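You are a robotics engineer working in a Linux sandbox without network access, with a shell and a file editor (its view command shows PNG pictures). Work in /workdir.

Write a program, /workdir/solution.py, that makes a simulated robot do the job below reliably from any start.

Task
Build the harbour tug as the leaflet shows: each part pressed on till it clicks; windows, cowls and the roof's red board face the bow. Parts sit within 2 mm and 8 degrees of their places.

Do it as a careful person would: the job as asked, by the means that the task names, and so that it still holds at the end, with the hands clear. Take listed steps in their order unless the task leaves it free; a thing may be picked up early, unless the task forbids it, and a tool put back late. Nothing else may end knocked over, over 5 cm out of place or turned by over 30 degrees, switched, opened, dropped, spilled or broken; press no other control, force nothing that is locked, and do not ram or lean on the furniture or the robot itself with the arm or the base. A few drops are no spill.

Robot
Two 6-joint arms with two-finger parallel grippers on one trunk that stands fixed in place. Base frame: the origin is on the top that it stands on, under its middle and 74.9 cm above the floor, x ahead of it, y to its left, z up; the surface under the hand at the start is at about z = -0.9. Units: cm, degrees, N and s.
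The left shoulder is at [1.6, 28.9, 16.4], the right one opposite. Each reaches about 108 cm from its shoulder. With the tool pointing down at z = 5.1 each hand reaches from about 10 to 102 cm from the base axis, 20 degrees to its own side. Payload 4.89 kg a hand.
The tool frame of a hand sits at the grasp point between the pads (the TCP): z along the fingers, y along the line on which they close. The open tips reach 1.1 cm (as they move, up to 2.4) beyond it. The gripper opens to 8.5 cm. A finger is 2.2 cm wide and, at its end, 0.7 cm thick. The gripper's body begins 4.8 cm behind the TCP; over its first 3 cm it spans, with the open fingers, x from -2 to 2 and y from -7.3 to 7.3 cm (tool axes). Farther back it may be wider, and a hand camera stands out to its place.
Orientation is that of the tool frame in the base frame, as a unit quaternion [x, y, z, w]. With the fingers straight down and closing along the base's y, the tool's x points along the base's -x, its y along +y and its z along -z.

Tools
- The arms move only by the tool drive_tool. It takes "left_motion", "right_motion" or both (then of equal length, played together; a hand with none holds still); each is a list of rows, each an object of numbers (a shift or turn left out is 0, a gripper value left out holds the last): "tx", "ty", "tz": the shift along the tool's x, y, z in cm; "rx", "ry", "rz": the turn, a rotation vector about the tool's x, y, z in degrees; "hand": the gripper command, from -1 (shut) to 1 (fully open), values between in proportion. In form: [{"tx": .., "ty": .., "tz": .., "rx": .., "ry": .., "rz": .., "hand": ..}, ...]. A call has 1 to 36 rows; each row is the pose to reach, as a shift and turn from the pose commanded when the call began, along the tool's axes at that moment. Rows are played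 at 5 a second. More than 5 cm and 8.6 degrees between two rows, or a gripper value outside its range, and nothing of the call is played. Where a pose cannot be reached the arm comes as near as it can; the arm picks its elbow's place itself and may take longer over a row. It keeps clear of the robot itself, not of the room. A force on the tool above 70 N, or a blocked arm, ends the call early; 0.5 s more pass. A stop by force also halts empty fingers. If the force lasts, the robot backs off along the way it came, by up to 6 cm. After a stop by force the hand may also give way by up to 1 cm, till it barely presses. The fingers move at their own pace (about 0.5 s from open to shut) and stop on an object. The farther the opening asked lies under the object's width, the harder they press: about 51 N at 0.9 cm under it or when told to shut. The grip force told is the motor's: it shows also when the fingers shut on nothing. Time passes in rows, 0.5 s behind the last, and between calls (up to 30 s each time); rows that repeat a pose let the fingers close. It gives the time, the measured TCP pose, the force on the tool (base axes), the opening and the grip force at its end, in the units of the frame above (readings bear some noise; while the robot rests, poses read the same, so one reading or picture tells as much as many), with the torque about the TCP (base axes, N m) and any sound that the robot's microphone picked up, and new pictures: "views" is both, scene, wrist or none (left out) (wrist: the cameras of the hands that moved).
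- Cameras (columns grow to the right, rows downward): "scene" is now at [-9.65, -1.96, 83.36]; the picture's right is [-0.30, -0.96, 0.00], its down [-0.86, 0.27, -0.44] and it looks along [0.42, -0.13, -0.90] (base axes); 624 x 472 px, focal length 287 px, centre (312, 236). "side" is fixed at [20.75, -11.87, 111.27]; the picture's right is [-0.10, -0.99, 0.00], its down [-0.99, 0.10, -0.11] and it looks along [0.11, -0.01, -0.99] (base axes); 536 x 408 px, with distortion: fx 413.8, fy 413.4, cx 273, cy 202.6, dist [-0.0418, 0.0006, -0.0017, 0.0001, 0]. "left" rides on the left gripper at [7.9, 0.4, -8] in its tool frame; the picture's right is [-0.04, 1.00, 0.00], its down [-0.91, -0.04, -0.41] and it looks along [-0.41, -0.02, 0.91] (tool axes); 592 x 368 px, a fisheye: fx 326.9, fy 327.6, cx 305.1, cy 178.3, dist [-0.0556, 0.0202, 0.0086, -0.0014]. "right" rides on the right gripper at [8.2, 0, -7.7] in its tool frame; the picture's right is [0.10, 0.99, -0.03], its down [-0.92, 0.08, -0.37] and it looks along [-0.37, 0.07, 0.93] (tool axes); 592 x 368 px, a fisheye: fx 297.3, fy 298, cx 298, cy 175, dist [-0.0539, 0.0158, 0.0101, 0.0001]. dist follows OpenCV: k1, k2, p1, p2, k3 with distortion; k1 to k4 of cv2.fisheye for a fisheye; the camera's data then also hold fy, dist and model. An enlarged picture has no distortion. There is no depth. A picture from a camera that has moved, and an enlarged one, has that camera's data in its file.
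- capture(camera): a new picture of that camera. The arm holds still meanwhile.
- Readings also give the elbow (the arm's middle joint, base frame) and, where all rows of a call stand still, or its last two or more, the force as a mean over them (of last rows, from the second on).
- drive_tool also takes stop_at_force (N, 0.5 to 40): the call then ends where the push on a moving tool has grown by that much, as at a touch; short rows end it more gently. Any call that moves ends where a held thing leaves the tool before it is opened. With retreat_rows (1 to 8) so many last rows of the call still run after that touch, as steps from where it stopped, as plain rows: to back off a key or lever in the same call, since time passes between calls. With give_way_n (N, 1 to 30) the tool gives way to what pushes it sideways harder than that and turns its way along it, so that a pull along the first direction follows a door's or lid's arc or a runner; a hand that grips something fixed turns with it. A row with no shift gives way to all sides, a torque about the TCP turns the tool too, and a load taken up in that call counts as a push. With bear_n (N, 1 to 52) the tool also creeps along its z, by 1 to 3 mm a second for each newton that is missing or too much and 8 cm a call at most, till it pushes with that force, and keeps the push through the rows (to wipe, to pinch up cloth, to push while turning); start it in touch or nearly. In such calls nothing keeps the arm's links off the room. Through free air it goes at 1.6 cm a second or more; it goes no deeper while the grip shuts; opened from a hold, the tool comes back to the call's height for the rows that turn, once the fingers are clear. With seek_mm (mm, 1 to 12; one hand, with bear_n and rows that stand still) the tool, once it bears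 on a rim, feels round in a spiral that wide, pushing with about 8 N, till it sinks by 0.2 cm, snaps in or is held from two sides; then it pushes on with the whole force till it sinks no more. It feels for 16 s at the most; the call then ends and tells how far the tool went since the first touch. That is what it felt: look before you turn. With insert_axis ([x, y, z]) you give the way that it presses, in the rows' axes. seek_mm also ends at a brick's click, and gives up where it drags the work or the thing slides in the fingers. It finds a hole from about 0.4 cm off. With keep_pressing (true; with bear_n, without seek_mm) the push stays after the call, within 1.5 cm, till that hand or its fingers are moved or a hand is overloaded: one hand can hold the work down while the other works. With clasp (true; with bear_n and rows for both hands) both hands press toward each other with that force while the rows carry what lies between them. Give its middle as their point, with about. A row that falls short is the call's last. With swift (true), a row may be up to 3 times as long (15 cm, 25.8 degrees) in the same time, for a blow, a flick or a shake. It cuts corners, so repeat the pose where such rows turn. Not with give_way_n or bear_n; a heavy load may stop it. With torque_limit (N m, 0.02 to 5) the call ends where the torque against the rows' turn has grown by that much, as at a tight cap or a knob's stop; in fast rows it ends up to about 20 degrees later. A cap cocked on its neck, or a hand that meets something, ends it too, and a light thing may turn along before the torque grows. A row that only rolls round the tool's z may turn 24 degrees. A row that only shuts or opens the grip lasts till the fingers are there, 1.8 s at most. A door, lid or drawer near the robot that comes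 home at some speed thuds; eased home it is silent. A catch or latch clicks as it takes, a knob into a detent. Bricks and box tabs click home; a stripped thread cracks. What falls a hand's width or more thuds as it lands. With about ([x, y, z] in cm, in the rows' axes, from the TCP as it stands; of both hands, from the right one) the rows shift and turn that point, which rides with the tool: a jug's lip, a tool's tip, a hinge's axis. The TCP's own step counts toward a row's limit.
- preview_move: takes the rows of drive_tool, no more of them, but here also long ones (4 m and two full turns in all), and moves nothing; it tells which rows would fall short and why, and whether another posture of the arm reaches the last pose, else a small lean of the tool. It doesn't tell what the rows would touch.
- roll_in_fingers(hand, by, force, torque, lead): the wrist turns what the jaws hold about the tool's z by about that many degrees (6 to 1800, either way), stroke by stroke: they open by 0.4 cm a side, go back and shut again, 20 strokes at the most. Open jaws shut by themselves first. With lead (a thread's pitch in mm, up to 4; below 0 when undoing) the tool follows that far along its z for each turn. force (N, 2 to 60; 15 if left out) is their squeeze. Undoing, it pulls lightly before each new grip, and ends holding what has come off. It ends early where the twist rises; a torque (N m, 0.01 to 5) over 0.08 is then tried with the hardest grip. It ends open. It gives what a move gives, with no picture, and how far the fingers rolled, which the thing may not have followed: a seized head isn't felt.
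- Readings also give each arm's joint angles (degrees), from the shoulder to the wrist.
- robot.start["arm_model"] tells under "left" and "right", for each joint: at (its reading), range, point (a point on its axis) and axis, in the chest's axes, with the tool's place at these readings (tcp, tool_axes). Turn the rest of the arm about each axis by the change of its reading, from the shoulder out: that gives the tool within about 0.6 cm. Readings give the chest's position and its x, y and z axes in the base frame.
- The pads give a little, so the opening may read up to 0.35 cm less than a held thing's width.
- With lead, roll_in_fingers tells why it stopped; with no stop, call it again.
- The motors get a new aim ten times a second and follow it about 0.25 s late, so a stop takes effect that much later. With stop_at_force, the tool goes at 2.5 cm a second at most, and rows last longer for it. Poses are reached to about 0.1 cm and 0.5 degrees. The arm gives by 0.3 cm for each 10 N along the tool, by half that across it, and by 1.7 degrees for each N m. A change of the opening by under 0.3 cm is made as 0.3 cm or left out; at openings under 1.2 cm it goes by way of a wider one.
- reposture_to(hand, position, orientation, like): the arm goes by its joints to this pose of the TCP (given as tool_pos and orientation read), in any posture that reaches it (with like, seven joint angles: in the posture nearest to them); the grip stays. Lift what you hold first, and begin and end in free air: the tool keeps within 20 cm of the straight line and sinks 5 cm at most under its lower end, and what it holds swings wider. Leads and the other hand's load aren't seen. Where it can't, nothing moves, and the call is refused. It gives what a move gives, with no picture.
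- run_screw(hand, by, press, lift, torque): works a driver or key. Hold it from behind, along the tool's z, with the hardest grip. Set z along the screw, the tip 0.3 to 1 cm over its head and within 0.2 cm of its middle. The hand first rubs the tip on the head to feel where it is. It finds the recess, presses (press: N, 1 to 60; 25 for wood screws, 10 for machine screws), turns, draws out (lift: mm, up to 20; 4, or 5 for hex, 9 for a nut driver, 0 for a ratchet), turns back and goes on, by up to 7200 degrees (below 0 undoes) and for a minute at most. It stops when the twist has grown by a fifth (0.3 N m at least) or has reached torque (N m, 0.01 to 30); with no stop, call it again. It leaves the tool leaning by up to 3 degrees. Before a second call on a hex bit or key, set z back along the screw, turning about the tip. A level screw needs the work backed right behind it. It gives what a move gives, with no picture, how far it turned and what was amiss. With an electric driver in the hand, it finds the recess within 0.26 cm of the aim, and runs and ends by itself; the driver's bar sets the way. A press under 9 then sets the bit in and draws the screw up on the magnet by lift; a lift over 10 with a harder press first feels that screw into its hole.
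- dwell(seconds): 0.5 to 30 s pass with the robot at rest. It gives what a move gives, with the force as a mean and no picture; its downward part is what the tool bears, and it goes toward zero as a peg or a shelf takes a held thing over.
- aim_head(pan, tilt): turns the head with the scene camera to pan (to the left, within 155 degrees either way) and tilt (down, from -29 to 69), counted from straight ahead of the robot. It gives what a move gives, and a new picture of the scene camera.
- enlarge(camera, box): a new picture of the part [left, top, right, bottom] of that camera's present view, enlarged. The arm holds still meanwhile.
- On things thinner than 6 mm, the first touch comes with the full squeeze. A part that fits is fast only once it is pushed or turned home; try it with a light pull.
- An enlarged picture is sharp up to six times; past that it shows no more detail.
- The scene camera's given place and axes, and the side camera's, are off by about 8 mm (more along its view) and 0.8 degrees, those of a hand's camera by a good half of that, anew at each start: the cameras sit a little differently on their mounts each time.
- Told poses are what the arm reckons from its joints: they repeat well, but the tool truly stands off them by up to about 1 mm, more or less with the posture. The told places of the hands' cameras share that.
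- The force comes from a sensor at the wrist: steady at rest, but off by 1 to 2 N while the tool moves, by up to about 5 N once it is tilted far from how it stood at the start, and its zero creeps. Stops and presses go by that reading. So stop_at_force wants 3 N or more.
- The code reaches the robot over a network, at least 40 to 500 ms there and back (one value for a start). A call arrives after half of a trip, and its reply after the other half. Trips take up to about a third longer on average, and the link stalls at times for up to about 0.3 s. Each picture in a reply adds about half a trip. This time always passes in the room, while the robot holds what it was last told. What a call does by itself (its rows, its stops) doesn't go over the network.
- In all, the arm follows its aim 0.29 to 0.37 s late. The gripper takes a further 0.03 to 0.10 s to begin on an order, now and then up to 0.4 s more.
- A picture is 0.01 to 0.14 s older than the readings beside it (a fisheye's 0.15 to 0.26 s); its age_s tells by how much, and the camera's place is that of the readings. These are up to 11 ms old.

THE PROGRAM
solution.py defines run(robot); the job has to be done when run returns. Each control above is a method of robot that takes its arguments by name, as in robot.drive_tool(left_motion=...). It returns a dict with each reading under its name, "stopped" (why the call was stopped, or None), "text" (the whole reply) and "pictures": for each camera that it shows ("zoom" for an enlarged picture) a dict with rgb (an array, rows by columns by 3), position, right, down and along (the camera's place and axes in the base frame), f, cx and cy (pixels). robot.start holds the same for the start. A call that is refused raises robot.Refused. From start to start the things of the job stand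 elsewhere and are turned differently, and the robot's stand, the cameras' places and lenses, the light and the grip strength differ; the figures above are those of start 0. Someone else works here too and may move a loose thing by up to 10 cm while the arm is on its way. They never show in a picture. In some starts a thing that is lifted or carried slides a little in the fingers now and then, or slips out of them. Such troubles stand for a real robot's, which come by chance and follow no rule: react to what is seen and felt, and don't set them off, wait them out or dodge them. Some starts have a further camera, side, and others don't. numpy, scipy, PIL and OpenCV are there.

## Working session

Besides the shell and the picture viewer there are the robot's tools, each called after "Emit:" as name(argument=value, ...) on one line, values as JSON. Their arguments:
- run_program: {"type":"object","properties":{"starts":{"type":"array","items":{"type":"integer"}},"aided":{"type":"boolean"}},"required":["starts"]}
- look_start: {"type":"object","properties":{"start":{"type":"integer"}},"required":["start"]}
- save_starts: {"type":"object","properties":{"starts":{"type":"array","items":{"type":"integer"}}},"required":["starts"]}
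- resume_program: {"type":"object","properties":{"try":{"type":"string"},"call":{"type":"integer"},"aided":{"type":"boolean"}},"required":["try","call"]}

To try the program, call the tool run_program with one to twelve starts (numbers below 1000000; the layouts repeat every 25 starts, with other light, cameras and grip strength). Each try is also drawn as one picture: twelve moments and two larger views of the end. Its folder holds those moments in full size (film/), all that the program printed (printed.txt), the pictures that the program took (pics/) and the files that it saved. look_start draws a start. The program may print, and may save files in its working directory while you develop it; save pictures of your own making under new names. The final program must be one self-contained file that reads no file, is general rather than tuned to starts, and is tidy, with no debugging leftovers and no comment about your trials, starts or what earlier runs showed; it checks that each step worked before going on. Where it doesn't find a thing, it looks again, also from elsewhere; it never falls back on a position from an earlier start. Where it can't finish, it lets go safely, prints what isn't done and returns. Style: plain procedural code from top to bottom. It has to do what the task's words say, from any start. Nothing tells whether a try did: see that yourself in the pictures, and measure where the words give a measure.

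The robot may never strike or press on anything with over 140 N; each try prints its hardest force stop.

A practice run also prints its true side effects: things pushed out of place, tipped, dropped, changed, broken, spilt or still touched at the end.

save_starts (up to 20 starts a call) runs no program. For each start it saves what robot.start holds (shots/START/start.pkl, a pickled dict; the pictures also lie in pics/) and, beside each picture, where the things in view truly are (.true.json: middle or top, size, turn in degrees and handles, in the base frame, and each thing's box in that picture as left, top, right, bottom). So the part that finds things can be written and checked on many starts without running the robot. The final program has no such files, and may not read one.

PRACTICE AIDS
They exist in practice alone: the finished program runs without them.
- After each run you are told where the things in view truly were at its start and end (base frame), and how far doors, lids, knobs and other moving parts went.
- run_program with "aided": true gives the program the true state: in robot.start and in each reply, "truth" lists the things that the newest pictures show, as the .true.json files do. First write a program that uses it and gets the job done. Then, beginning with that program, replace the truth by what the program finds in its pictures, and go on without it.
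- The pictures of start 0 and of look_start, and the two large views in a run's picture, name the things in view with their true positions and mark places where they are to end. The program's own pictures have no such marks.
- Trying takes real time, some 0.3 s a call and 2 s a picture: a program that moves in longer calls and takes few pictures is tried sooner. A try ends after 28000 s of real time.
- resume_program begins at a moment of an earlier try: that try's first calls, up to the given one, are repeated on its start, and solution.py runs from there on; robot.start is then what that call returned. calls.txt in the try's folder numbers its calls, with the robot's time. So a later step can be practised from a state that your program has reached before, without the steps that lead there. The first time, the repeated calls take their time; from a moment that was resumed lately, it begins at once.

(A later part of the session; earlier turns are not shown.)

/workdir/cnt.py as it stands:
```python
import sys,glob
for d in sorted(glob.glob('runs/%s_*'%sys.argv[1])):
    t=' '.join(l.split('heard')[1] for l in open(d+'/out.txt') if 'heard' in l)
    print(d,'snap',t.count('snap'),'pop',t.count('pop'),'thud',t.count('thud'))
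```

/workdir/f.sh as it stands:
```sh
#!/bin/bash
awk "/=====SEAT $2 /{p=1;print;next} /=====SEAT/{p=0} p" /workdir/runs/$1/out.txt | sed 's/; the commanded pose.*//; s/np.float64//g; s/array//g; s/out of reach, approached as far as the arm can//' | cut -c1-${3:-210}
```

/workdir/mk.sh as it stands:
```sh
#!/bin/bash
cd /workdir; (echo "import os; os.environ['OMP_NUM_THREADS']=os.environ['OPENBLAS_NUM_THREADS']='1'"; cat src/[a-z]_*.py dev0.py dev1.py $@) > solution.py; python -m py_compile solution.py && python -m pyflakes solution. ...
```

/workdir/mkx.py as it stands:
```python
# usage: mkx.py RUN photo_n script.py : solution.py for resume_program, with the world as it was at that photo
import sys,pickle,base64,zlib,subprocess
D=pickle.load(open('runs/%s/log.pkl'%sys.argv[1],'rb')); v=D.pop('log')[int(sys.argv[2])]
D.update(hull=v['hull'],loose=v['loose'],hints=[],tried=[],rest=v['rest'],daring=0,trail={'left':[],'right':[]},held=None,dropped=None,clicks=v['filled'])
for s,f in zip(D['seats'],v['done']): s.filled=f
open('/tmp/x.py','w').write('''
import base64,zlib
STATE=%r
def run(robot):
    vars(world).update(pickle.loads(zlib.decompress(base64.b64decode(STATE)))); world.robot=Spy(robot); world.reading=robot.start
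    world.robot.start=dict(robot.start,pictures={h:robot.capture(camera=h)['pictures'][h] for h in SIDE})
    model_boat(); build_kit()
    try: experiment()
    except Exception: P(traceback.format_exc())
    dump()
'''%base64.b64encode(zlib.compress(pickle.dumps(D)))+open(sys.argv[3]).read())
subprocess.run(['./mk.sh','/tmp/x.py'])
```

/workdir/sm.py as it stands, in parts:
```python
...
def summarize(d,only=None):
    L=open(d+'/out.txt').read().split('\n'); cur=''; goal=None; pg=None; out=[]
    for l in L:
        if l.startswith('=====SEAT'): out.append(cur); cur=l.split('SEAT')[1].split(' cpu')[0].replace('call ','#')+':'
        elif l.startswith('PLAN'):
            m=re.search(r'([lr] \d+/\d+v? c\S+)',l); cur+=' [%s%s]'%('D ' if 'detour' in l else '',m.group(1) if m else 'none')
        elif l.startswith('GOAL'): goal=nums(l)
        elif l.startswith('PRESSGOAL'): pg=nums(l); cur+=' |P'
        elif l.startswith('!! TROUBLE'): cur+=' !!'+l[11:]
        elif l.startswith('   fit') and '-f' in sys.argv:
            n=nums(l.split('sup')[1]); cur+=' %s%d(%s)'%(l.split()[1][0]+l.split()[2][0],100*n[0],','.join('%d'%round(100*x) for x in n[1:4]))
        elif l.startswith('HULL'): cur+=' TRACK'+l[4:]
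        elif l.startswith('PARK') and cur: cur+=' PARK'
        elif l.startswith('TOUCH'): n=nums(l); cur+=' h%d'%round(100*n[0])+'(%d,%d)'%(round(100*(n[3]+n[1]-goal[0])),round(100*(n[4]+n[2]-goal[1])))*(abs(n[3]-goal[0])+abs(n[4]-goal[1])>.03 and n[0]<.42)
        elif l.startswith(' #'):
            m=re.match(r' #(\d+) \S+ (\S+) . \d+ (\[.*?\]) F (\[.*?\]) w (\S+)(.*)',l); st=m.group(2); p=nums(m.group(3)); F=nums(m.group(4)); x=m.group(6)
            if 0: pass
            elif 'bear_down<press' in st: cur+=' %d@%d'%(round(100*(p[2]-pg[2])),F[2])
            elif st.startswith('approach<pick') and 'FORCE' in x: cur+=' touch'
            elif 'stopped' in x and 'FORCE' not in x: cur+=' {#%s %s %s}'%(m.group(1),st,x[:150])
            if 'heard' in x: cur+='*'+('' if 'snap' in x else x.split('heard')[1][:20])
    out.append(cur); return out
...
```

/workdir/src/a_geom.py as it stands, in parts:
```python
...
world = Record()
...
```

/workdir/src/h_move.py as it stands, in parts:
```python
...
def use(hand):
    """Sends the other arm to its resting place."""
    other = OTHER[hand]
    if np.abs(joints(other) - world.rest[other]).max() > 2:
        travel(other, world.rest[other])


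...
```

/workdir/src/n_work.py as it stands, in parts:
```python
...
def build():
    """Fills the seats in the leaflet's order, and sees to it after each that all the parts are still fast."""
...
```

```bash
cd /workdir && export OMP_NUM_THREADS=1; rm -f pics/a.png; python vw.py runs/034_start117 320 "[123,124,125]" >/dev/null; grep -n '^60[0-2]\b' runs/034_start117/calls.txt | cut -c1-300; grep '#601' runs/034_start117/out.txt; grep -h 'passed its limit' runs/0[2-3]*/out.txt | cut -c1-120
cat > x8.py <<'EOF'
def experiment():
    world.pops=0; world.missing_clicks=0; build(); use('left'); use('right')
EOF
python mkx.py 034_start121 137 x8.py
```

```text
600:600 1252.3 s drive_tool
601:601 1253.5 s drive_tool
602:602 1256.0 s drive_tool
 #601 1253.5 take_hold<pick_up<fill l 2 [42.08, 46.34, 1.85] F [-0.9, -0.9, -0.7] w 3.04 stopped in row 2 (left hand): the force on the tool passed its limit at 70 N (the readings are from after the stop); the commanded pose is now the measured one
 #601 1253.5 take_hold<pick_up<fill l 2 [42.08, 46.34, 1.85] F [-0.9, -0.9, -0.7] w 3.04 stopped in row 2 (left hand): t
```

View /workdir/pics/a.png

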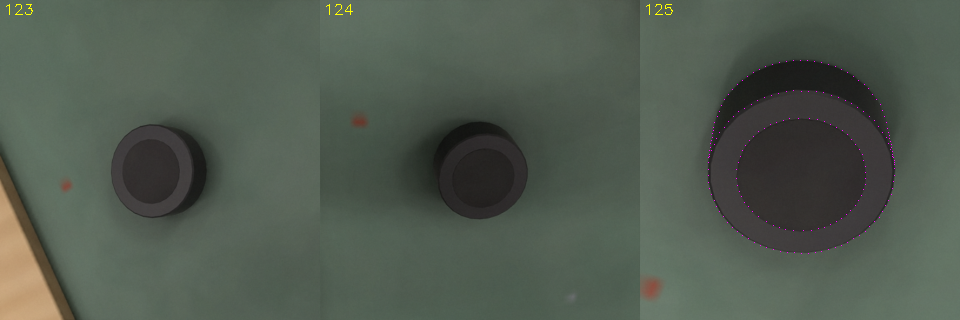

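Emit:
resume_program(try="034_start121", call=596)

```text
start 121: the program ran to its end; ended at 2552 s after 416 calls; force stops 0; side effects: none; picture: runs/035_start121/film.png
truly, at the start (base frame, cm): deckhouse middle [45.7, 4.9, 1.4], turned 81.0 degrees; towing winch middle [27.2, 32.1, 1.3], turned 67.0 degrees; engine hatch middle [48.2, -8.8, 0.7], turned -18.0 degrees; lifeboat middle [67.3, 34.0, 0.1], turned 130.0 degrees; anchor windlass middle [46.1, -24.1, 0.7], turned 53.0 degrees; wheelhouse middle [18.9, -7.8, 0.6], turned -1.0 degrees; wheelhouse roof middle [47.8, -39.1, 0.3], turned -67.0 degrees; signal mast middle [35.7, 41.9, 0.3], turned -12.0 degrees; roof beacon middle [43.8, -14.9, 0.5], turned 123.0 degrees; smokestack middle [43.7, 17.8, 1.2], turned -152.0 degrees; smokestack crown middle [31.0, 53.6, -0.4], turned -118.0 degrees; bollard middle [49.4, 52.6, -0.3], turned -16.0 degrees; bollard middle [18.4, 40.7, -0.3], turned 166.0 degrees; bollard middle [36.0, -21.4, 0.5], turned -60.0 degrees; life raft middle [19.6, 26.5, -0.3], turned 70.0 degrees; life raft middle [19.7, -23.7, -0.3], turned 87.0 degrees
truly, at the end (base frame, cm): deckhouse middle [30.7, 4.0, 5.3], turned -91.0 degrees; towing winch middle [30.9, 13.5, 5.2], turned 88.0 degrees; engine hatch middle [31.0, 17.7, 4.6], turned 88.0 degrees; lifeboat middle [31.0, 17.7, 6.0], turned -92.0 degrees; anchor windlass middle [30.5, -5.6, 4.9], turned -92.0 degrees; wheelhouse middle [30.6, -0.3, 7.9], turned -91.0 degrees; wheelhouse roof middle [30.6, -0.3, 9.7], turned -91.0 degrees; signal mast middle [30.6, 1.1, 13.8], turned 89.0 degrees; roof beacon middle [30.6, -1.7, 11.0], turned 83.0 degrees; smokestack middle [30.7, 5.1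, 8.5], turned -37.0 degrees; smokestack crown middle [30.7, 5.1, 10.7], turned -171.0 degrees; bollard middle [30.4, -9.0, 4.8], turned -10.0 degrees; bollard middle [32.9, 21.3, 4.8], turned 107.0 degrees; bollard middle [29.4, 21.4, 4.8], turned -178.0 degrees; life raft middle [35.0, 8.0, 4.8], turned 89.0 degrees; life raft middle [26.6, 8.2, 4.8], turned -91.0 degrees
Trying again: the beacon slipped out of the fingers.
```

```bash
cd /workdir && python cnt.py 035; python sm.py runs/035_start121 | cut -c1-200; ./f.sh 035_start121 13 250 | grep -E '^(INSP|SURV|PLAN|PARK|TOUCH|   fit)'
```

```text
runs/035_start121 snap 7 pop 0 thud 0
runs/035_start121

 13 green light #0: [r 58/30v c1.3] h19 |P 16@5*
 14 wheelhouse #104: [r 0/0 c-2.5] h14 |P 16@3*
 15 smokestack #135: [l 59/30v c-0.6] h12 |P 10@5*
 16 roof #170: [r 8/14 c-1.4] h12 |P 20@3*
 17 crown #196: [l 14/14 c-0.4] h13 |P 11@5*
 18 mast #223: [l 55/37v c1.2] h18 |P 6@4*
 19 beacon #248: [none] [D r 0/0 c3.0] [none] [D r 61/29v c1.0] {#276 travel<lay_down<relay  stopped in row 11 (right hand): the held thing left the tool; the commanded pose is now the measured one} !
INSPECT green light [28.44 59.4   0.05] -> []
INSPECT green light [28.4  59.49  0.04] -> []
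INSPECT green light [28.35 59.46 -0.01] -> []
INSPECT green light [28.32 59.47 -0.06] -> []
INSPECT green light [32.79 57.31  0.09] -> []
INSPECT green light [26.74  0.02  7.39] -> []
INSPECT green light [34.84 71.03  0.17] -> []
SURVEY 7 [('beaco', 44, -15, 46), ('crown', 31, 54, 80), ('green', 15, -35, 27), ('mast', 36, 42, 79), ('roof', 48, -39, 87), ('smoke', 44, 18, 76), ('wheel', 19, -8, 70)]
INSPECT green light [ 14.89 -35.33  -0.48] -> [('green light', ([ 14.94, -34.84,  -0.34]), (0.82), 0.51)]
PLAN fit green light [ 14.94 -34.84  -0.34] up [-0.63 -0.78  0.02] r 58/30v c1.3 play 0.6 slant 0.8 w 1.25 from [ 15.03 -32.84   1.42] to [25.79  1.44  9.43]
   fit take_hold part sup 0.81 d [-0.03 -0.01 -0.  ] r [-0.  -0.  -0.6]
   fit check_grip part sup 0.66 d [-0.03  0.03  0.05] r [ 0.2 -0.5 -0.2]
   fit check_grip part sup 0.62 d [-0.16  0.02  0.21] r [-0.1 10.5  0.1]
   fit sight_boat boat sup 0.78 d [ 0.07 -0.03  0.02] r [ 0. -0.  0.]
TOUCH 0.19 [-0.02  0.02] [25.85  1.42]
   fit sight_boat boat sup 0.78 d [0.06 0.01 0.03] r [-0.  0.  0.]
```

```bash
cd /workdir && sed -i "s/elif 'bear_down<press' in st/elif 'bear_down<p' in st/; s/approach<pick/approach<take/" sm.py && ./mk.sh
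```

```text
(no output)
```

Emit:
run_program(starts=[122,123,124,126,136,127,132,125,133,134])

```text
start 122: the program ran to its end; ended at 1777 s after 879 calls; force stops 0; side effects: none; picture: runs/036_start122/film.png
truly, at the start (base frame, cm): deckhouse middle [43.2, -12.7, 2.1], turned 84.0 degrees; towing winch middle [51.9, 28.4, 1.6], turned 76.0 degrees; engine hatch middle [42.1, -24.4, 1.4], turned -63.0 degrees; lifeboat middle [45.1, 2.1, 1.6], turned 25.0 degrees; anchor windlass middle [19.9, -43.3, 0.5], turned 2.0 degrees; wheelhouse middle [52.1, -40.7, 1.7], turned 116.0 degrees; wheelhouse roof middle [20.4, -50.1, 1.0], turned -74.0 degrees; signal mast middle [35.0, 28.6, 0.9], turned -9.0 degrees; roof beacon middle [48.2, -32.1, 1.1], turned 154.0 degrees; smokestack middle [26.6, 28.4, 1.9], turned 129.0 degrees; smokestack crown middle [48.2, 36.7, 0.2], turned -105.0 degrees; bollard middle [17.7, 20.8, 0.3], turned 167.0 degrees; bollard middle [34.3, 12.2, 1.2], turned 157.0 degrees; bollard middle [29.4, -57.1, 0.3], turned 140.0 degrees; life raft middle [31.6, 17.2, 1.2], turned -129.0 degrees; life raft middle [23.8, -38.0, 1.2], turned -78.0 degrees
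truly, at the end (base frame, cm): deckhouse middle [30.1, -12.9, 6.0], turned -90.0 degrees; towing winch middle [30.1, -3.3, 5.8], turned 90.0 degrees; engine hatch middle [30.0, 0.9, 5.3], turned -90.0 degrees; lifeboat middle [30.0, 0.9, 6.7], turned 90.0 degrees; anchor windlass middle [30.1, -22.5, 5.6], turned 90.0 degrees; wheelhouse middle [30.1, -17.1, 8.6], turned -90.0 degrees; wheelhouse roof middle [30.1, -17.1, 10.4], turned -90.0 degrees; signal mast middle [30.1, -15.7, 14.5], turned 90.0 degrees; roof beacon middle [30.1, -18.5, 11.8], turned -22.0 degrees; smokestack middle [30.1, -11.7, 9.2], turned 115.0 degrees; smokestack crown middle [30.1, -11.7, 11.4], turned 177.0 degrees; bollard middle [28.3, 4.7, 5.5], turned 174.0 degrees; bollard middle [31.8, 4.7, 5.5], turned 174.0 degrees; bollard middle [30.1, -25.9, 5.5], turned -162.0 degrees; life raft middle [25.9, -8.7, 5.5], turned -90.0 degrees; life raft middle [34.3, -8.6, 5.5], turned 90.0 degrees
Trying again: the bollard slipped out of the fingers.
Trying again: the winch slipped out of the fingers.
Trying again: the fingers did not close on the cowl.
The tug is built.

start 123: the program ran to its end; ended at 1634 s after 762 calls; force stops 0; side effects: none; picture: runs/036_start123/film.png
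truly, at the start (base frame, cm): deckhouse middle [44.8, 3.8, 1.7], turned 88.0 degrees; towing winch middle [35.7, 46.5, 1.6], turned -8.0 degrees; engine hatch middle [44.3, -10.7, 1.0], turned -35.0 degrees; lifeboat middle [40.8, 29.4, 1.2], turned -70.0 degrees; anchor windlass middle [25.8, -38.3, 0.1], turned -127.0 degrees; wheelhouse middle [24.9, -27.1, 1.7], turned -148.0 degrees; wheelhouse roof middle [35.9, -27.1, 0.9], turned 5.0 degrees; signal mast middle [39.6, 37.3, 0.5], turned 79.0 degrees; roof beacon middle [41.2, -20.7, 0.7], turned -153.0 degrees; smokestack middle [45.5, 37.3, 1.5], turned -96.0 degrees; smokestack crown middle [22.9, 45.9, 0.4], turned 17.0 degrees; bollard middle [53.6, 49.3, -0.1], turned -118.0 degrees; bollard middle [48.3, 19.6, 0.8], turned -102.0 degrees; bollard middle [30.0, -39.5, -0.1], turned 170.0 degrees; life raft middle [43.7, 17.6, 0.8], turned -19.0 degrees; life raft middle [38.6, -41.8, -0.1], turned -169.0 degrees
truly, at the end (base frame, cm): deckhouse middle [28.6, 3.8, 5.9], turned -95.0 degrees; towing winch middle [29.5, 14.0, 5.8], turned 85.0 degrees; engine hatch middle [29.9, 18.4, 5.2], turned -95.0 degrees; lifeboat middle [29.9, 18.4, 6.7], turned -95.0 degrees; anchor windlass middle [27.7, -6.4, 5.5], turned 84.0 degrees; wheelhouse middle [28.2, -0.7, 8.7], turned -95.0 degrees; wheelhouse roof middle [28.2, -0.7, 10.6], turned -95.0 degrees; signal mast middle [28.3, 0.8, 15.0], turned -94.0 degrees; roof beacon middle [28.1, -2.2, 12.0], turned -9.0 degrees; smokestack middle [28.7, 5.0, 9.3], turned -101.0 degrees; smokestack crown middle [28.7, 5.0, 11.6], turned 12.0 degrees; bollard middle [32.2, 22.2, 5.4], turned 156.0 degrees; bollard middle [27.3, -10.0, 5.4], turned -84.0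 degrees; bollard middle [28.4, 22.5, 5.4], turned 156.0 degrees; life raft middle [33.4, 7.9, 5.4], turned 84.0 degrees; life raft middle [24.6, 8.7, 5.4], turned -95.0 degrees
Trying again: the life raft is no longer where it was.
The tug is built.

start 124: the program ran to its end; ended at 2297 s after 991 calls; force stops 0; side effects: none; picture: runs/036_start124/film.png
truly, at the start (base frame, cm): deckhouse middle [45.7, -2.6, 1.6], turned 88.0 degrees; towing winch middle [49.4, 32.3, 1.4], turned -21.0 degrees; engine hatch middle [43.4, -17.3, 0.8], turned 44.0 degrees; lifeboat middle [28.6, 38.8, 1.0], turned 140.0 degrees; anchor windlass middle [45.5, -23.8, 0.8], turned -178.0 degrees; wheelhouse middle [45.0, -54.9, 0.7], turned 134.0 degrees; wheelhouse roof middle [22.4, -50.0, 0.4], turned 92.0 degrees; signal mast middle [20.9, 32.6, 0.2], turned 135.0 degrees; roof beacon middle [22.9, -36.9, 0.6], turned -153.0 degrees; smokestack middle [25.3, 18.7, 1.4], turned -36.0 degrees; smokestack crown middle [29.7, 21.8, 0.5], turned -75.0 degrees; bollard middle [50.5, 24.3, 0.6], turned -106.0 degrees; bollard middle [42.9, 33.4, 0.6], turned -10.0 degrees; bollard middle [19.8, -15.1, -0.2], turned -39.0 degrees; life raft middle [48.7, 14.3, 0.6], turned 56.0 degrees; life raft middle [34.9, -44.7, 0.6], turned -165.0 degrees
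truly, at the end (base frame, cm): deckhouse middle [30.3, -6.5, 5.7], turned -90.0 degrees; towing winch middle [30.2, 3.6, 5.6], turned -90.0 degrees; engine hatch middle [30.2, 8.1, 5.0], turned 90.0 degrees; lifeboat middle [30.2, 8.1, 6.5], turned 90.0 degrees; anchor windlass middle [30.4, -16.8, 5.3], turned 91.0 degrees; wheelhouse middle [30.3, -11.1, 8.5], turned -90.0 degrees; wheelhouse roof middle [30.3, -11.1, 10.4], turned -90.0 degrees; signal mast middle [30.3, -9.6, 14.8], turned -89.0 degrees; roof beacon middle [30.3, -12.6, 11.8], turned -73.0 degrees; smokestack middle [30.3, -5.4, 9.1], turned -11.0 degrees; smokestack crown middle [30.3, -5.4, 11.4], turned 23.0 degrees; bollard middle [32.0, 12.0, 5.2], turned 152.0 degrees; bollard middle [30.4, -20.4, 5.2], turned 0.0 degrees; bollard middle [28.3, 12.0, 5.2], turned -179.0 degrees; life raft middle [34.7, -2.1, 5.2], turned 90.0 degrees; life raft middle [25.8, -2.1, 5.2], turned -90.0 degrees
Trying again: the peg for the bollard is not where it seemed to be.
Trying again: the cowl has not clicked home.
Trying again: the peg for the cowl is not where it seemed to be.
The tug is built.

start 126: the program ran to its end; ended at 1766 s after 832 calls; force stops 0; side effects: none; picture: runs/036_start126/film.png
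truly, at the start (base frame, cm): deckhouse middle [43.4, 3.4, 1.9], turned 93.0 degrees; towing winch middle [44.9, 33.6, 1.8], turned 170.0 degrees; engine hatch middle [40.1, -8.0, 1.2], turned 19.0 degrees; lifeboat middle [55.7, 34.8, 0.5], turned 158.0 degrees; anchor windlass middle [22.1, -39.7, 0.3], turned 80.0 degrees; wheelhouse middle [25.3, -20.9, 1.9], turned -117.0 degrees; wheelhouse roof middle [32.0, -47.2, 0.3], turned -52.0 degrees; signal mast middle [39.6, 37.5, 0.8], turned 32.0 degrees; roof beacon middle [23.7, -32.1, 1.0], turned -57.0 degrees; smokestack middle [22.1, 34.0, 1.8], turned -85.0 degrees; smokestack crown middle [50.4, 51.2, 0.1], turned 98.0 degrees; bollard middle [17.1, 46.2, 0.1], turned 51.0 degrees; bollard middle [47.7, 29.4, 1.0], turned 26.0 degrees; bollard middle [42.2, -28.7, 1.0], turned -126.0 degrees; life raft middle [40.8, 21.7, 1.0], turned -62.0 degrees; life raft middle [29.7, -38.6, 0.1], turned -58.0 degrees
truly, at the end (base frame, cm): deckhouse middle [28.0, 3.3, 6.0], turned -93.0 degrees; towing winch middle [28.6, 13.2, 5.9], turned -93.0 degrees; engine hatch middle [28.8, 17.5, 5.3], turned 87.0 degrees; lifeboat middle [28.8, 17.5, 6.7], turned 87.0 degrees; anchor windlass middle [27.5, -6.7, 5.6], turned 86.0 degrees; wheelhouse middle [27.8, -1.1, 8.7], turned -93.0 degrees; wheelhouse roof middle [27.8, -1.1, 10.6], turned -93.0 degrees; signal mast middle [27.9, 0.3, 14.8], turned -93.0 degrees; roof beacon middle [27.7, -2.5, 11.9], turned -59.0 degrees; smokestack middle [28.1, 4.5, 9.3], turned -104.0 degrees; smokestack crown middle [28.1, 4.5, 11.5], turned -131.0 degrees; bollard middle [27.2, 21.5, 5.5], turned -173.0 degrees; bollard middle [30.8, 21.3, 5.5], turned 146.0 degrees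; bollard middle [27.3, -10.1, 5.5], turned -5.0 degrees; life raft middle [32.6, 7.4, 5.5], turned 87.0 degrees; life raft middle [23.9, 7.9, 5.5], turned -94.0 degrees
Trying again: something is in the way of grasping the bollard.
Trying again: the arm has no free way.
Trying again: the arm has no free way.
Trying again: something is in the way of grasping the bollard.
Trying again: the fingers did not close on the windlass.
The tug is built.

start 136: the program ran to its end; ended at 1646 s after 759 calls; force stops 0; side effects: none; picture: runs/036_start136/film.png
truly, at the start (base frame, cm): deckhouse middle [44.3, 6.4, 1.6], turned 95.0 degrees; towing winch middle [47.8, 45.9, 1.4], turned -114.0 degrees; engine hatch middle [41.3, -6.5, 0.9], turned 9.0 degrees; lifeboat middle [31.9, 32.7, 1.1], turned 153.0 degrees; anchor windlass middle [18.4, -35.8, 0.0], turned 50.0 degrees; wheelhouse middle [44.6, -24.9, 1.6], turned 112.0 degrees; wheelhouse roof middle [34.4, -40.1, -0.1], turned 24.0 degrees; signal mast middle [31.4, 54.5, -0.4], turned 146.0 degrees; roof beacon middle [51.3, -29.8, -0.2], turned -48.0 degrees; smokestack middle [43.8, 35.0, 1.4], turned 132.0 degrees; smokestack crown middle [43.5, 28.5, 0.6], turned -96.0 degrees; bollard middle [20.3, 53.1, -0.2], turned -41.0 degrees; bollard middle [26.5, 54.1, -0.2], turned 122.0 degrees; bollard middle [43.8, -18.3, 0.7], turned -104.0 degrees; life raft middle [42.3, 53.3, -0.2], turned 54.0 degrees; life raft middle [51.9, -18.0, -0.2], turned 140.0 degrees
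truly, at the end (base frame, cm): deckhouse middle [28.5, 6.0, 5.6], turned -90.0 degrees; towing winch middle [28.5, 15.7, 5.4], turned 90.0 degrees; engine hatch middle [28.5, 20.0, 4.8], turned 90.0 degrees; lifeboat middle [28.5, 20.0, 6.3], turned -90.0 degrees; anchor windlass middle [28.6, -3.8, 5.1], turned -90.0 degrees; wheelhouse middle [28.6, 1.6, 8.2], turned -89.0 degrees; wheelhouse roof middle [28.6, 1.6, 10.1], turned -90.0 degrees; signal mast middle [28.6, 3.1, 14.2], turned -90.0 degrees; roof beacon middle [28.6, 0.2, 11.4], turned 91.0 degrees; smokestack middle [28.5, 7.1, 8.8], turned -103.0 degrees; smokestack crown middle [28.5, 7.1, 11.0], turned 178.0 degrees; bollard middle [26.7, 23.7, 5.0], turned -176.0 degrees; bollard middle [30.2, 23.8, 5.0], turned -17.0 degrees; bollard middle [28.6, -7.3, 5.0], turned -5.0 degrees; life raft middle [24.3, 10.2, 5.1], turned -90.0 degrees; life raft middle [32.8, 10.3, 5.1], turned 90.0 degrees
The tug is built.

start 127: the program ran to its end; ended at 1720 s after 833 calls; force stops 1, the hardest at 119 N; side effects: none; picture: runs/036_start127/film.png
truly, at the start (base frame, cm): deckhouse middle [40.7, 3.8, 2.1], turned 95.0 degrees; towing winch middle [41.6, 32.2, 1.9], turned -8.0 degrees; engine hatch middle [41.8, -8.9, 1.3], turned -164.0 degrees; lifeboat middle [47.3, 41.0, 1.1], turned 124.0 degrees; anchor windlass middle [20.9, -41.1, 0.4], turned 26.0 degrees; wheelhouse middle [30.5, -21.1, 2.1], turned -173.0 degrees; wheelhouse roof middle [43.9, -34.4, 1.2], turned 100.0 degrees; signal mast middle [34.5, 50.3, 0.0], turned -124.0 degrees; roof beacon middle [46.8, -23.3, 0.2], turned -86.0 degrees; smokestack middle [20.7, 34.6, 1.9], turned 172.0 degrees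; smokestack crown middle [39.0, 43.8, 1.0], turned 109.0 degrees; bollard middle [17.8, 44.5, 1.1], turned 32.0 degrees; bollard middle [44.0, 51.2, 0.3], turned -16.0 degrees; bollard middle [12.9, -26.9, 0.3], turned 155.0 degrees; life raft middle [38.9, 51.3, 0.3], turned -81.0 degrees; life raft middle [26.2, -41.5, 0.3], turned 84.0 degrees
truly, at the end (base frame, cm): deckhouse middle [25.6, 1.7, 6.3], turned -90.0 degrees; towing winch middle [25.6, 12.0, 6.1], turned 90.0 degrees; engine hatch middle [25.6, 16.5, 5.5], turned 90.0 degrees; lifeboat middle [25.6, 16.5, 7.0], turned -90.0 degrees; anchor windlass middle [25.5, -8.7, 5.8], turned 89.0 degrees; wheelhouse middle [25.5, -2.9, 9.1], turned -90.0 degrees; wheelhouse roof middle [25.5, -2.9, 11.0], turned -90.0 degrees; signal mast middle [25.5, -1.4, 15.4], turned -90.0 degrees; roof beacon middle [25.5, -4.4, 12.4], turned -69.0 degrees; smokestack middle [25.6, 2.9, 9.7], turned -114.0 degrees; smokestack crown middle [25.6, 2.9, 12.0], turned -108.0 degrees; bollard middle [27.5, 20.4, 5.7], turned -150.0 degrees; bollard middle [23.7, 20.5, 5.7], turned 170.0 degrees; bollard middle [25.5, -12.3, 5.7], turned -9.0 degrees; life raft middle [30.1, 6.1, 5.7], turned 90.0 degrees; life raft middle [21.1, 6.2, 5.7], turned -90.0 degrees
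Trying again: the fingers did not close on the windlass.
The tug is built.

start 132: the program ran to its end; ended at 2276 s after 950 calls; force stops 0; side effects: none; picture: runs/036_start132/film.png
truly, at the start (base frame, cm): deckhouse middle [42.3, -9.8, 2.1], turned 85.0 degrees; towing winch middle [36.5, 17.2, 2.0], turned -22.0 degrees; engine hatch middle [42.7, -24.5, 1.4], turned 128.0 degrees; lifeboat middle [49.2, 15.7, 1.2], turned 136.0 degrees; anchor windlass middle [29.6, -37.3, 1.4], turned 115.0 degrees; wheelhouse middle [53.8, -43.4, 1.2], turned 93.0 degrees; wheelhouse roof middle [21.1, -43.7, 1.3], turned 10.0 degrees; signal mast middle [17.2, 34.1, 0.1], turned -3.0 degrees; roof beacon middle [46.4, -34.2, 1.2], turned -178.0 degrees; smokestack middle [14.8, 31.7, 1.0], turned -57.0 degrees; smokestack crown middle [34.0, 31.2, 0.8], turned -35.0 degrees; bollard middle [21.8, 28.5, 1.2], turned -26.0 degrees; bollard middle [42.8, 28.4, 1.2], turned -46.0 degrees; bollard middle [22.3, -56.1, 0.3], turned 39.0 degrees; life raft middle [50.4, 23.1, 0.3], turned -52.0 degrees; life raft middle [44.6, -40.9, 1.2], turned -82.0 degrees
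truly, at the end (base frame, cm): deckhouse middle [29.0, -13.6, 6.1], turned -89.0 degrees; towing winch middle [28.8, -3.9, 5.9], turned 91.0 degrees; engine hatch middle [28.7, 0.3, 5.4], turned -89.0 degrees; lifeboat middle [28.7, 0.3, 6.8], turned -89.0 degrees; anchor windlass middle [29.1, -23.3, 5.6], turned 91.0 degrees; wheelhouse middle [29.0, -17.9, 8.7], turned -89.0 degrees; wheelhouse roof middle [29.0, -17.9, 10.5], turned -89.0 degrees; signal mast middle [29.0, -16.5, 14.6], turned 91.0 degrees; roof beacon middle [29.1, -19.3, 11.8], turned -56.0 degrees; smokestack middle [29.0, -12.4, 9.2], turned 127.0 degrees; smokestack crown middle [29.0, -12.4, 11.5], turned -34.0 degrees; bollard middle [29.2, -26.7, 5.5], turned 7.0 degrees; bollard middle [26.9, 4.0, 5.5], turned -32.0 degrees; bollard middle [30.5, 4.1, 5.5], turned -37.0 degrees; life raft middle [24.7, -9.4, 5.6], turned -89.0 degrees; life raft middle [33.1, -9.3, 5.6], turned -88.0 degrees
Trying again: the bollard slipped out of the fingers.
Trying again: the life raft slipped out of the fingers.
Trying again: the cowl slipped out of the fingers.
Trying again: the smokestack slipped out of the fingers.
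Trying again: something is in the way of grasping the smokestack.
Trying again: something is in the way of grasping the smokestack.
Trying again: the arm has no free way.
Trying again: the arm has no free way.
Trying again: the arm has no free way.
Trying again: something is in the way of grasping the smokestack.
The tug is built.

start 125: the program ran to its end; ended at 1584 s after 766 calls; force stops 0; side effects: none; picture: runs/036_start125/film.png
truly, at the start (base frame, cm): deckhouse middle [45.8, -10.0, 1.6], turned 90.0 degrees; towing winch middle [44.0, 1.2, 1.5], turned -19.0 degrees; engine hatch middle [44.8, -21.5, 0.9], turned -90.0 degrees; lifeboat middle [16.0, 23.3, 0.2], turned -96.0 degrees; anchor windlass middle [41.8, -44.5, 0.9], turned 127.0 degrees; wheelhouse middle [18.6, -52.6, 0.7], turned 163.0 degrees; wheelhouse roof middle [48.1, -38.4, 0.8], turned 2.0 degrees; signal mast middle [55.9, 19.3, -0.4], turned 80.0 degrees; roof beacon middle [30.5, -48.5, 0.7], turned -158.0 degrees; smokestack middle [43.8, 30.2, 1.4], turned -85.0 degrees; smokestack crown middle [31.6, 28.2, 0.6], turned 159.0 degrees; bollard middle [20.8, 32.7, -0.2], turned -64.0 degrees; bollard middle [27.5, 20.8, 0.7], turned -72.0 degrees; bollard middle [49.8, -33.4, 0.7], turned -179.0 degrees; life raft middle [33.8, 19.6, 0.7], turned 85.0 degrees; life raft middle [25.1, -48.7, 0.7], turned 45.0 degrees
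truly, at the end (base frame, cm): deckhouse middle [31.3, -12.1, 5.8], turned -90.0 degrees; towing winch middle [31.3, -2.0, 5.6], turned -90.0 degrees; engine hatch middle [31.2, 2.4, 5.0], turned -90.0 degrees; lifeboat middle [31.2, 2.4, 6.5], turned -90.0 degrees; anchor windlass middle [31.4, -22.3, 5.3], turned -90.0 degrees; wheelhouse middle [31.4, -16.6, 8.5], turned -89.0 degrees; wheelhouse roof middle [31.4, -16.6, 10.4], turned -89.0 degrees; signal mast middle [31.4, -15.2, 14.8], turned 91.0 degrees; roof beacon middle [31.4, -18.1, 11.8], turned -15.0 degrees; smokestack middle [31.3, -10.9, 9.1], turned -95.0 degrees; smokestack crown middle [31.3, -11.0, 11.4], turned 89.0 degrees; bollard middle [33.1, 6.3, 5.2], turned -156.0 degrees; bollard middle [31.4, -25.9, 5.2], turned 14.0 degrees; bollard middle [29.3, 6.3, 5.2], turned -178.0 degrees; life raft middle [35.7, -7.7, 5.3], turned 90.0 degrees; life raft middle [26.9, -7.7, 5.3], turned -89.0 degrees
Trying again: something is in the way of grasping the windlass.
Trying again: something is in the way of grasping the windlass.
Trying again: something is in the way of grasping the windlass.
Trying again: something is in the way of grasping the windlass.
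The tug is built.

start 133: the program ran to its end; ended at 1960 s after 792 calls; force stops 0; side effects: none; picture: runs/036_start133/film.png
truly, at the start (base frame, cm): deckhouse middle [41.8, 1.6, 2.3], turned 88.0 degrees; towing winch middle [40.2, 42.3, 2.2], turned 128.0 degrees; engine hatch middle [39.3, -11.7, 1.6], turned 6.0 degrees; lifeboat middle [23.7, 31.5, 1.8], turned 105.0 degrees; anchor windlass middle [42.8, -28.5, 1.6], turned -156.0 degrees; wheelhouse middle [19.2, -31.2, 2.3], turned 75.0 degrees; wheelhouse roof middle [25.7, -30.1, 1.5], turned 89.0 degrees; signal mast middle [28.6, 44.2, 1.0], turned 44.0 degrees; roof beacon middle [31.0, -41.9, 0.5], turned -109.0 degrees; smokestack middle [37.6, 50.5, 1.2], turned 137.0 degrees; smokestack crown middle [18.1, 38.1, 1.3], turned 70.0 degrees; bollard middle [19.0, 42.9, 1.4], turned -52.0 degrees; bollard middle [43.4, 47.8, 0.5], turned 180.0 degrees; bollard middle [46.2, -37.1, 1.4], turned -58.0 degrees; life raft middle [40.8, 12.4, 1.4], turned 124.0 degrees; life raft middle [26.6, -44.7, 0.5], turned -5.0 degrees
truly, at the end (base frame, cm): deckhouse middle [27.1, 0.1, 6.5], turned -89.0 degrees; towing winch middle [26.8, 10.3, 6.4], turned -89.0 degrees; engine hatch middle [26.7, 14.8, 5.8], turned 91.0 degrees; lifeboat middle [26.7, 14.8, 7.3], turned 91.0 degrees; anchor windlass middle [27.3, -10.3, 6.1], turned 92.0 degrees; wheelhouse middle [27.2, -4.5, 9.3], turned -89.0 degrees; wheelhouse roof middle [27.2, -4.5, 11.3], turned -89.0 degrees; signal mast middle [27.1, -3.0, 15.7], turned -87.0 degrees; roof beacon middle [27.2, -6.0, 12.7], turned -96.0 degrees; smokestack middle [27.0, 1.3, 9.9], turned -113.0 degrees; smokestack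 crown middle [27.0, 1.3, 12.3], turned 107.0 degrees; bollard middle [28.5, 18.8, 6.0], turned 156.0 degrees; bollard middle [24.8, 18.7, 6.0], turned -92.0 degrees; bollard middle [27.4, -13.8, 6.0], turned -112.0 degrees; life raft middle [31.4, 4.6, 6.0], turned 91.0 degrees; life raft middle [22.5, 4.4, 6.0], turned 91.0 degrees
Trying again: the bollard slipped out of the fingers.
Trying again: the fingers did not close on the cowl.
Trying again: the fingers did not close on the cowl.
Trying again: the fingers did not close on the cowl.
The tug is built.

start 134: the program ran to its end; ended at 1822 s after 912 calls; force stops 0; side effects: none; picture: runs/036_start134/film.png
truly, at the start (base frame, cm): deckhouse middle [42.4, -12.5, 1.8], turned 79.0 degrees; towing winch middle [41.7, 4.2, 1.7], turned 81.0 degrees; engine hatch middle [43.4, -25.7, 1.1], turned 164.0 degrees; lifeboat middle [35.7, 27.1, 1.3], turned -93.0 degrees; anchor windlass middle [36.2, -40.2, 1.1], turned -40.0 degrees; wheelhouse middle [47.2, -58.5, 1.5], turned -20.0 degrees; wheelhouse roof middle [50.5, -41.0, 0.6], turned -20.0 degrees; signal mast middle [50.5, 27.5, -0.2], turned 103.0 degrees; roof beacon middle [16.8, -16.5, 0.0], turned 128.0 degrees; smokestack middle [42.2, 0.1, 1.6], turned 45.0 degrees; smokestack crown middle [5.2, 24.6, -0.1], turned 45.0 degrees; bollard middle [20.5, 30.6, 0.0], turned 98.0 degrees; bollard middle [50.4, 18.8, 0.0], turned 31.0 degrees; bollard middle [22.0, -59.4, 0.0], turned 52.0 degrees; life raft middle [26.7, 25.2, 0.9], turned -140.0 degrees; life raft middle [20.7, -41.3, 0.9], turned 115.0 degrees
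truly, at the end (base frame, cm): deckhouse middle [27.6, -16.0, 6.0], turned -91.0 degrees; towing winch middle [27.7, -5.8, 5.9], turned 89.0 degrees; engine hatch middle [27.8, -1.4, 5.3], turned 89.0 degrees; lifeboat middle [27.8, -1.4, 6.8], turned 89.0 degrees; anchor windlass middle [27.5, -26.3, 5.6], turned 90.0 degrees; wheelhouse middle [27.6, -20.6, 8.8], turned -91.0 degrees; wheelhouse roof middle [27.6, -20.6, 10.7], turned -91.0 degrees; signal mast middle [27.6, -19.1, 15.1], turned -91.0 degrees; roof beacon middle [27.6, -22.1, 12.1], turned -34.0 degrees; smokestack middle [27.6, -14.8, 9.4], turned -21.0 degrees; smokestack crown middle [27.6, -14.8, 11.7], turned -123.0 degrees; bollard middle [29.7, 2.6, 5.5], turned 178.0 degrees; bollard middle [27.5, -29.9, 5.5], turned 43.0 degrees; bollard middle [25.9, 2.6, 5.5], turned -16.0 degrees; life raft middle [23.2, -11.5, 5.5], turned -91.0 degrees; life raft middle [32.1, -11.6, 5.5], turned 89.0 degrees
Trying again: the bollard is no longer where it was.
Trying again: the bollard has not clicked home.
Trying again: the cowl slipped out of the fingers.
Trying again: the fingers did not close on the cowl.
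Trying again: the mast slipped out of the fingers.
The tug is built.
```

```bash
cd /workdir; python cnt.py 036; python sm.py -t runs/036_* | sed 's/stopped in row[^}]*left the tool[^}]*}/}/g; s/ -\?[0-9]*@[0-9]*//g' | cut -c1-420
```

```text
runs/036_start122 snap 20 pop 0 thud 0
runs/036_start123 snap 20 pop 0 thud 0
runs/036_start124 snap 20 pop 0 thud 0
runs/036_start125 snap 20 pop 0 thud 0
runs/036_start126 snap 20 pop 0 thud 0
runs/036_start127 snap 20 pop 0 thud 0
runs/036_start132 snap 20 pop 0 thud 0
runs/036_start133 snap 20 pop 0 thud 0
runs/036_start134 snap 20 pop 0 thud 0
runs/036_start136 snap 20 pop 0 thud 0
runs/036_start122
 2 bollard #184: [r 50/37v c1.1] {#195 travel<aim_at<fill  } !!drive the bollard slipped out of the fingers [none] [D r 14/11 c3.4] [r 27/60 c1.6] h23 |P*
 7 winch #414: [l 13/0 c-2.1] {#425 travel<aim_at<fill  } !!drive the winch slipped out of the fingers [l 7/7v c-2.1] h18 |P*
 11 cowl #540: [none] [D none] [D l 38/36 c4.5] !!pick_up the fingers did not close on the cowl [none] [D none] [D l 57/37v c2.0] [l 15/15v c-1.2] h11 |P*
runs/036_start123
 4 life raft #201: [r 46/44v c0.5] !!pick_up the life raft is no longer where it was [r 29/59 c1.0] h18 |P*
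runs/036_start124
 2 bollard #145: [l 42/45 c0.9] !!touch_down the peg for the bollard is not where it seemed to be [l 56/30v c0.7] h12 |P*
 10 cowl #507: [none] [D l 7/8 c-0.0] [none] [D l 0/0 c-0.3] [l 60/29v c1.4] h55 h52 h54 h53 h53 h50 h52 h55 h52 h52 h53 h52 h52 h53 h50 h52 h51 h8(-6,-45) |P [l 45/44v c2.5] !!touch_down the peg for the cowl is not where it seemed to be [l 64/22v c1.8] h16 |P*
runs/036_start125
 5 windlass #233: [r 56/44v c1.8] !!pick_up something is in the way of grasping the windlass [r 57/45v c3.8] !!pick_up something is in the way of grasping the windlass [r 57/44v c6.2] !!pick_up something is in the way of grasping the windlass [r 56/45v c8.2] !!pick_up something is in the way of grasping the windlass [r 49/52v c10.4] h12 |P*
 14 wheelhouse #582: [r 30/30 c0.3] TRACK [ 0.05 -0.05] -0.02 h9 |P*
runs/036_start126
 1 bollard #123: [l 48/37v c1.9] !!pick_up something is in the way of grasping the bollard [r 49/37v c3.3] !!pick_up the arm has no free way [none] [D none] [D l 36/37 c1.5] !!pick_up the arm has no free way [l 49/37v c4.8] !!pick_up something is in the way of grasping the bollard [r 51/37v c6.4] h10 |P*
 5 windlass #318: [r 56/44v c1.9] !!pick_up the fingers did not close on the windlass [none] [D r 39/52 c7.6] [r 52/37v c1.7] h15 |P*
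runs/036_start127
 5 windlass #283: [r 42/59 c2.9] {#296 let_go<take_hold<pick_up  stopped in row 1 (right hand): the force on the tool passed its limit at 119 N (the readings are from after the stop); the commanded pose is now the } !!pick_up the fingers did not close on the windlass [r 42/59 c5.9] h29 |P*
runs/036_start132
 1 bollard #114: [l 42/45 c2.1] {#125 travel<aim_at<fill  } !!drive the bollard slipped out of the fingers [l 56/30v c1.4] h10 |P*
 3 life raft #186: [r 21/67 c1.7] {#199 travel<aim_at<fill  } !!drive the life raft slipped out of the fingers [none] [D none] [D r 6/30v c4.1] [r 36/52 c0.9] h16 |P*
 10 cowl #456: [l 45/45v c2.8] {#466 slide<pick_up<fill  } !!drive the cowl slipped out of the fingers [r 21/67 c1.1] h19 |P*
 15 smokestack #638: [none] [D l 40/30 c2.5] {#654 approach<lay_down<relay  } !!drive the smokestack slipped out of the fingers [none] [D l 52/30 c3.8] !!pick_up something is in the way of grasping the smokestack [none] [D l 52/52 c6.4] !!pick_up something is in the way of grasping the smokestack [none] [D l 57/67 c10.3] !!pick_up the arm has no free way [none] [D l 37/15 c7.3] !!pick_up the arm has no free way [none
runs/036_start133
 1 bollard #134: [l 50/37v c1.7] {#146 travel<aim_at<fill  } !!drive the bollard slipped out of the fingers [l 40/44v c2.6] h15 |P*
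 10 cowl #430: [none] [D l 20/67 c0.6] !!pick_up the fingers did not close on the cowl [none] [D l 6/6 c3.6] !!pick_up the fingers did not close on the cowl [none] [D l 35/52 c0.7] !!pick_up the fingers did not close on the cowl [none] [D l 21/21 c2.0] [l 58/29v c0.2] h11 |P*
runs/036_start134
 0 bollard #86: [l 11/74 c1.6] !!pick_up the bollard is no longer where it was [l 49/37v c1.1] h58 h63 h65 h65 h18(11,7) |P*
 11 cowl #529: [l 60/30v c1.9] {#541 travel<aim_at<fill  } !!drive the cowl slipped out of the fingers [r 50/37v c0.8] !!pick_up the fingers did not close on the cowl [r 20/67v c1.5] h10 |P*
 18 mast #836: [l 55/37v c1.9] {#847 travel<aim_at<fill  } !!drive the mast slipped out of the fingers [l 41/52 c3.3] h26 |P*
runs/036_start136
```

```bash
cd /workdir && ls && wc -l src/*.py && cat f.sh && cat mk.sh
```

```text
__pycache__
ba.py
ba2.py
base.py
cases.json
cnt.py
d7.pkl
dev0.py
dev1.py
dev2.py
dump.py
ed.py
ex.py
ex2.py
ex3.py
ex4.py
ex5.py
exbase.py
f.sh
fitkit.py
keep
kin.py
kit0.py
kitfit.pkl
lib.py
mk.sh
mkx.py
mock.py
ov.py
p0.txt
pics
pops.py
runs
shots
showlog.py
sm.py
solution.py
src
start0
t1.py
t10.py
t11.py
t12.py
t13.py
t14.py
t15.py
t16.py
t17.py
t18.py
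t19.py
t2.py
t20.py
t21.py
t22.py
t23.py
t24.py
t25.py
t26.py
t27.py
t28.py
t29.py
t3.py
t30.py
t31.py
t32.py
t33.py
t34.py
t35.py
t36.py
t37.py
t38.py
t39.py
t4.py
t5.py
t6.py
t7.py
t8.py
t9.py
tints0.pkl
tints1.pkl
util.py
vw.py
x1.py
x2.py
x3.py
x4.py
x5.py
x6.py
x7.py
x8.py
xs.py
    84 src/a_geom.py
    46 src/b_shapes.py
    88 src/c_kit.py
    55 src/d_model.py
   104 src/e_edges.py
   163 src/f_arm.py
    66 src/g_room.py
   220 src/h_move.py
   244 src/i_look.py
   162 src/j_colour.py
   247 src/k_find.py
   114 src/l_stock.py
   227 src/m_grasp.py
   414 src/n_work.py
  2234 total
#!/bin/bash
awk "/=====SEAT $2 /{p=1;print;next} /=====SEAT/{p=0} p" /workdir/runs/$1/out.txt | sed 's/; the commanded pose.*//; s/np.float64//g; s/array//g; s/out of reach, approached as far as the arm can//' | cut -c1-${3:-210}
#!/bin/bash
cd /workdir; (echo "import os; os.environ['OMP_NUM_THREADS']=os.environ['OPENBLAS_NUM_THREADS']='1'"; cat src/[a-z]_*.py dev0.py dev1.py $@) > solution.py; python -m py_compile solution.py && python -m pyflakes solution.py 2>/dev/null | head
```

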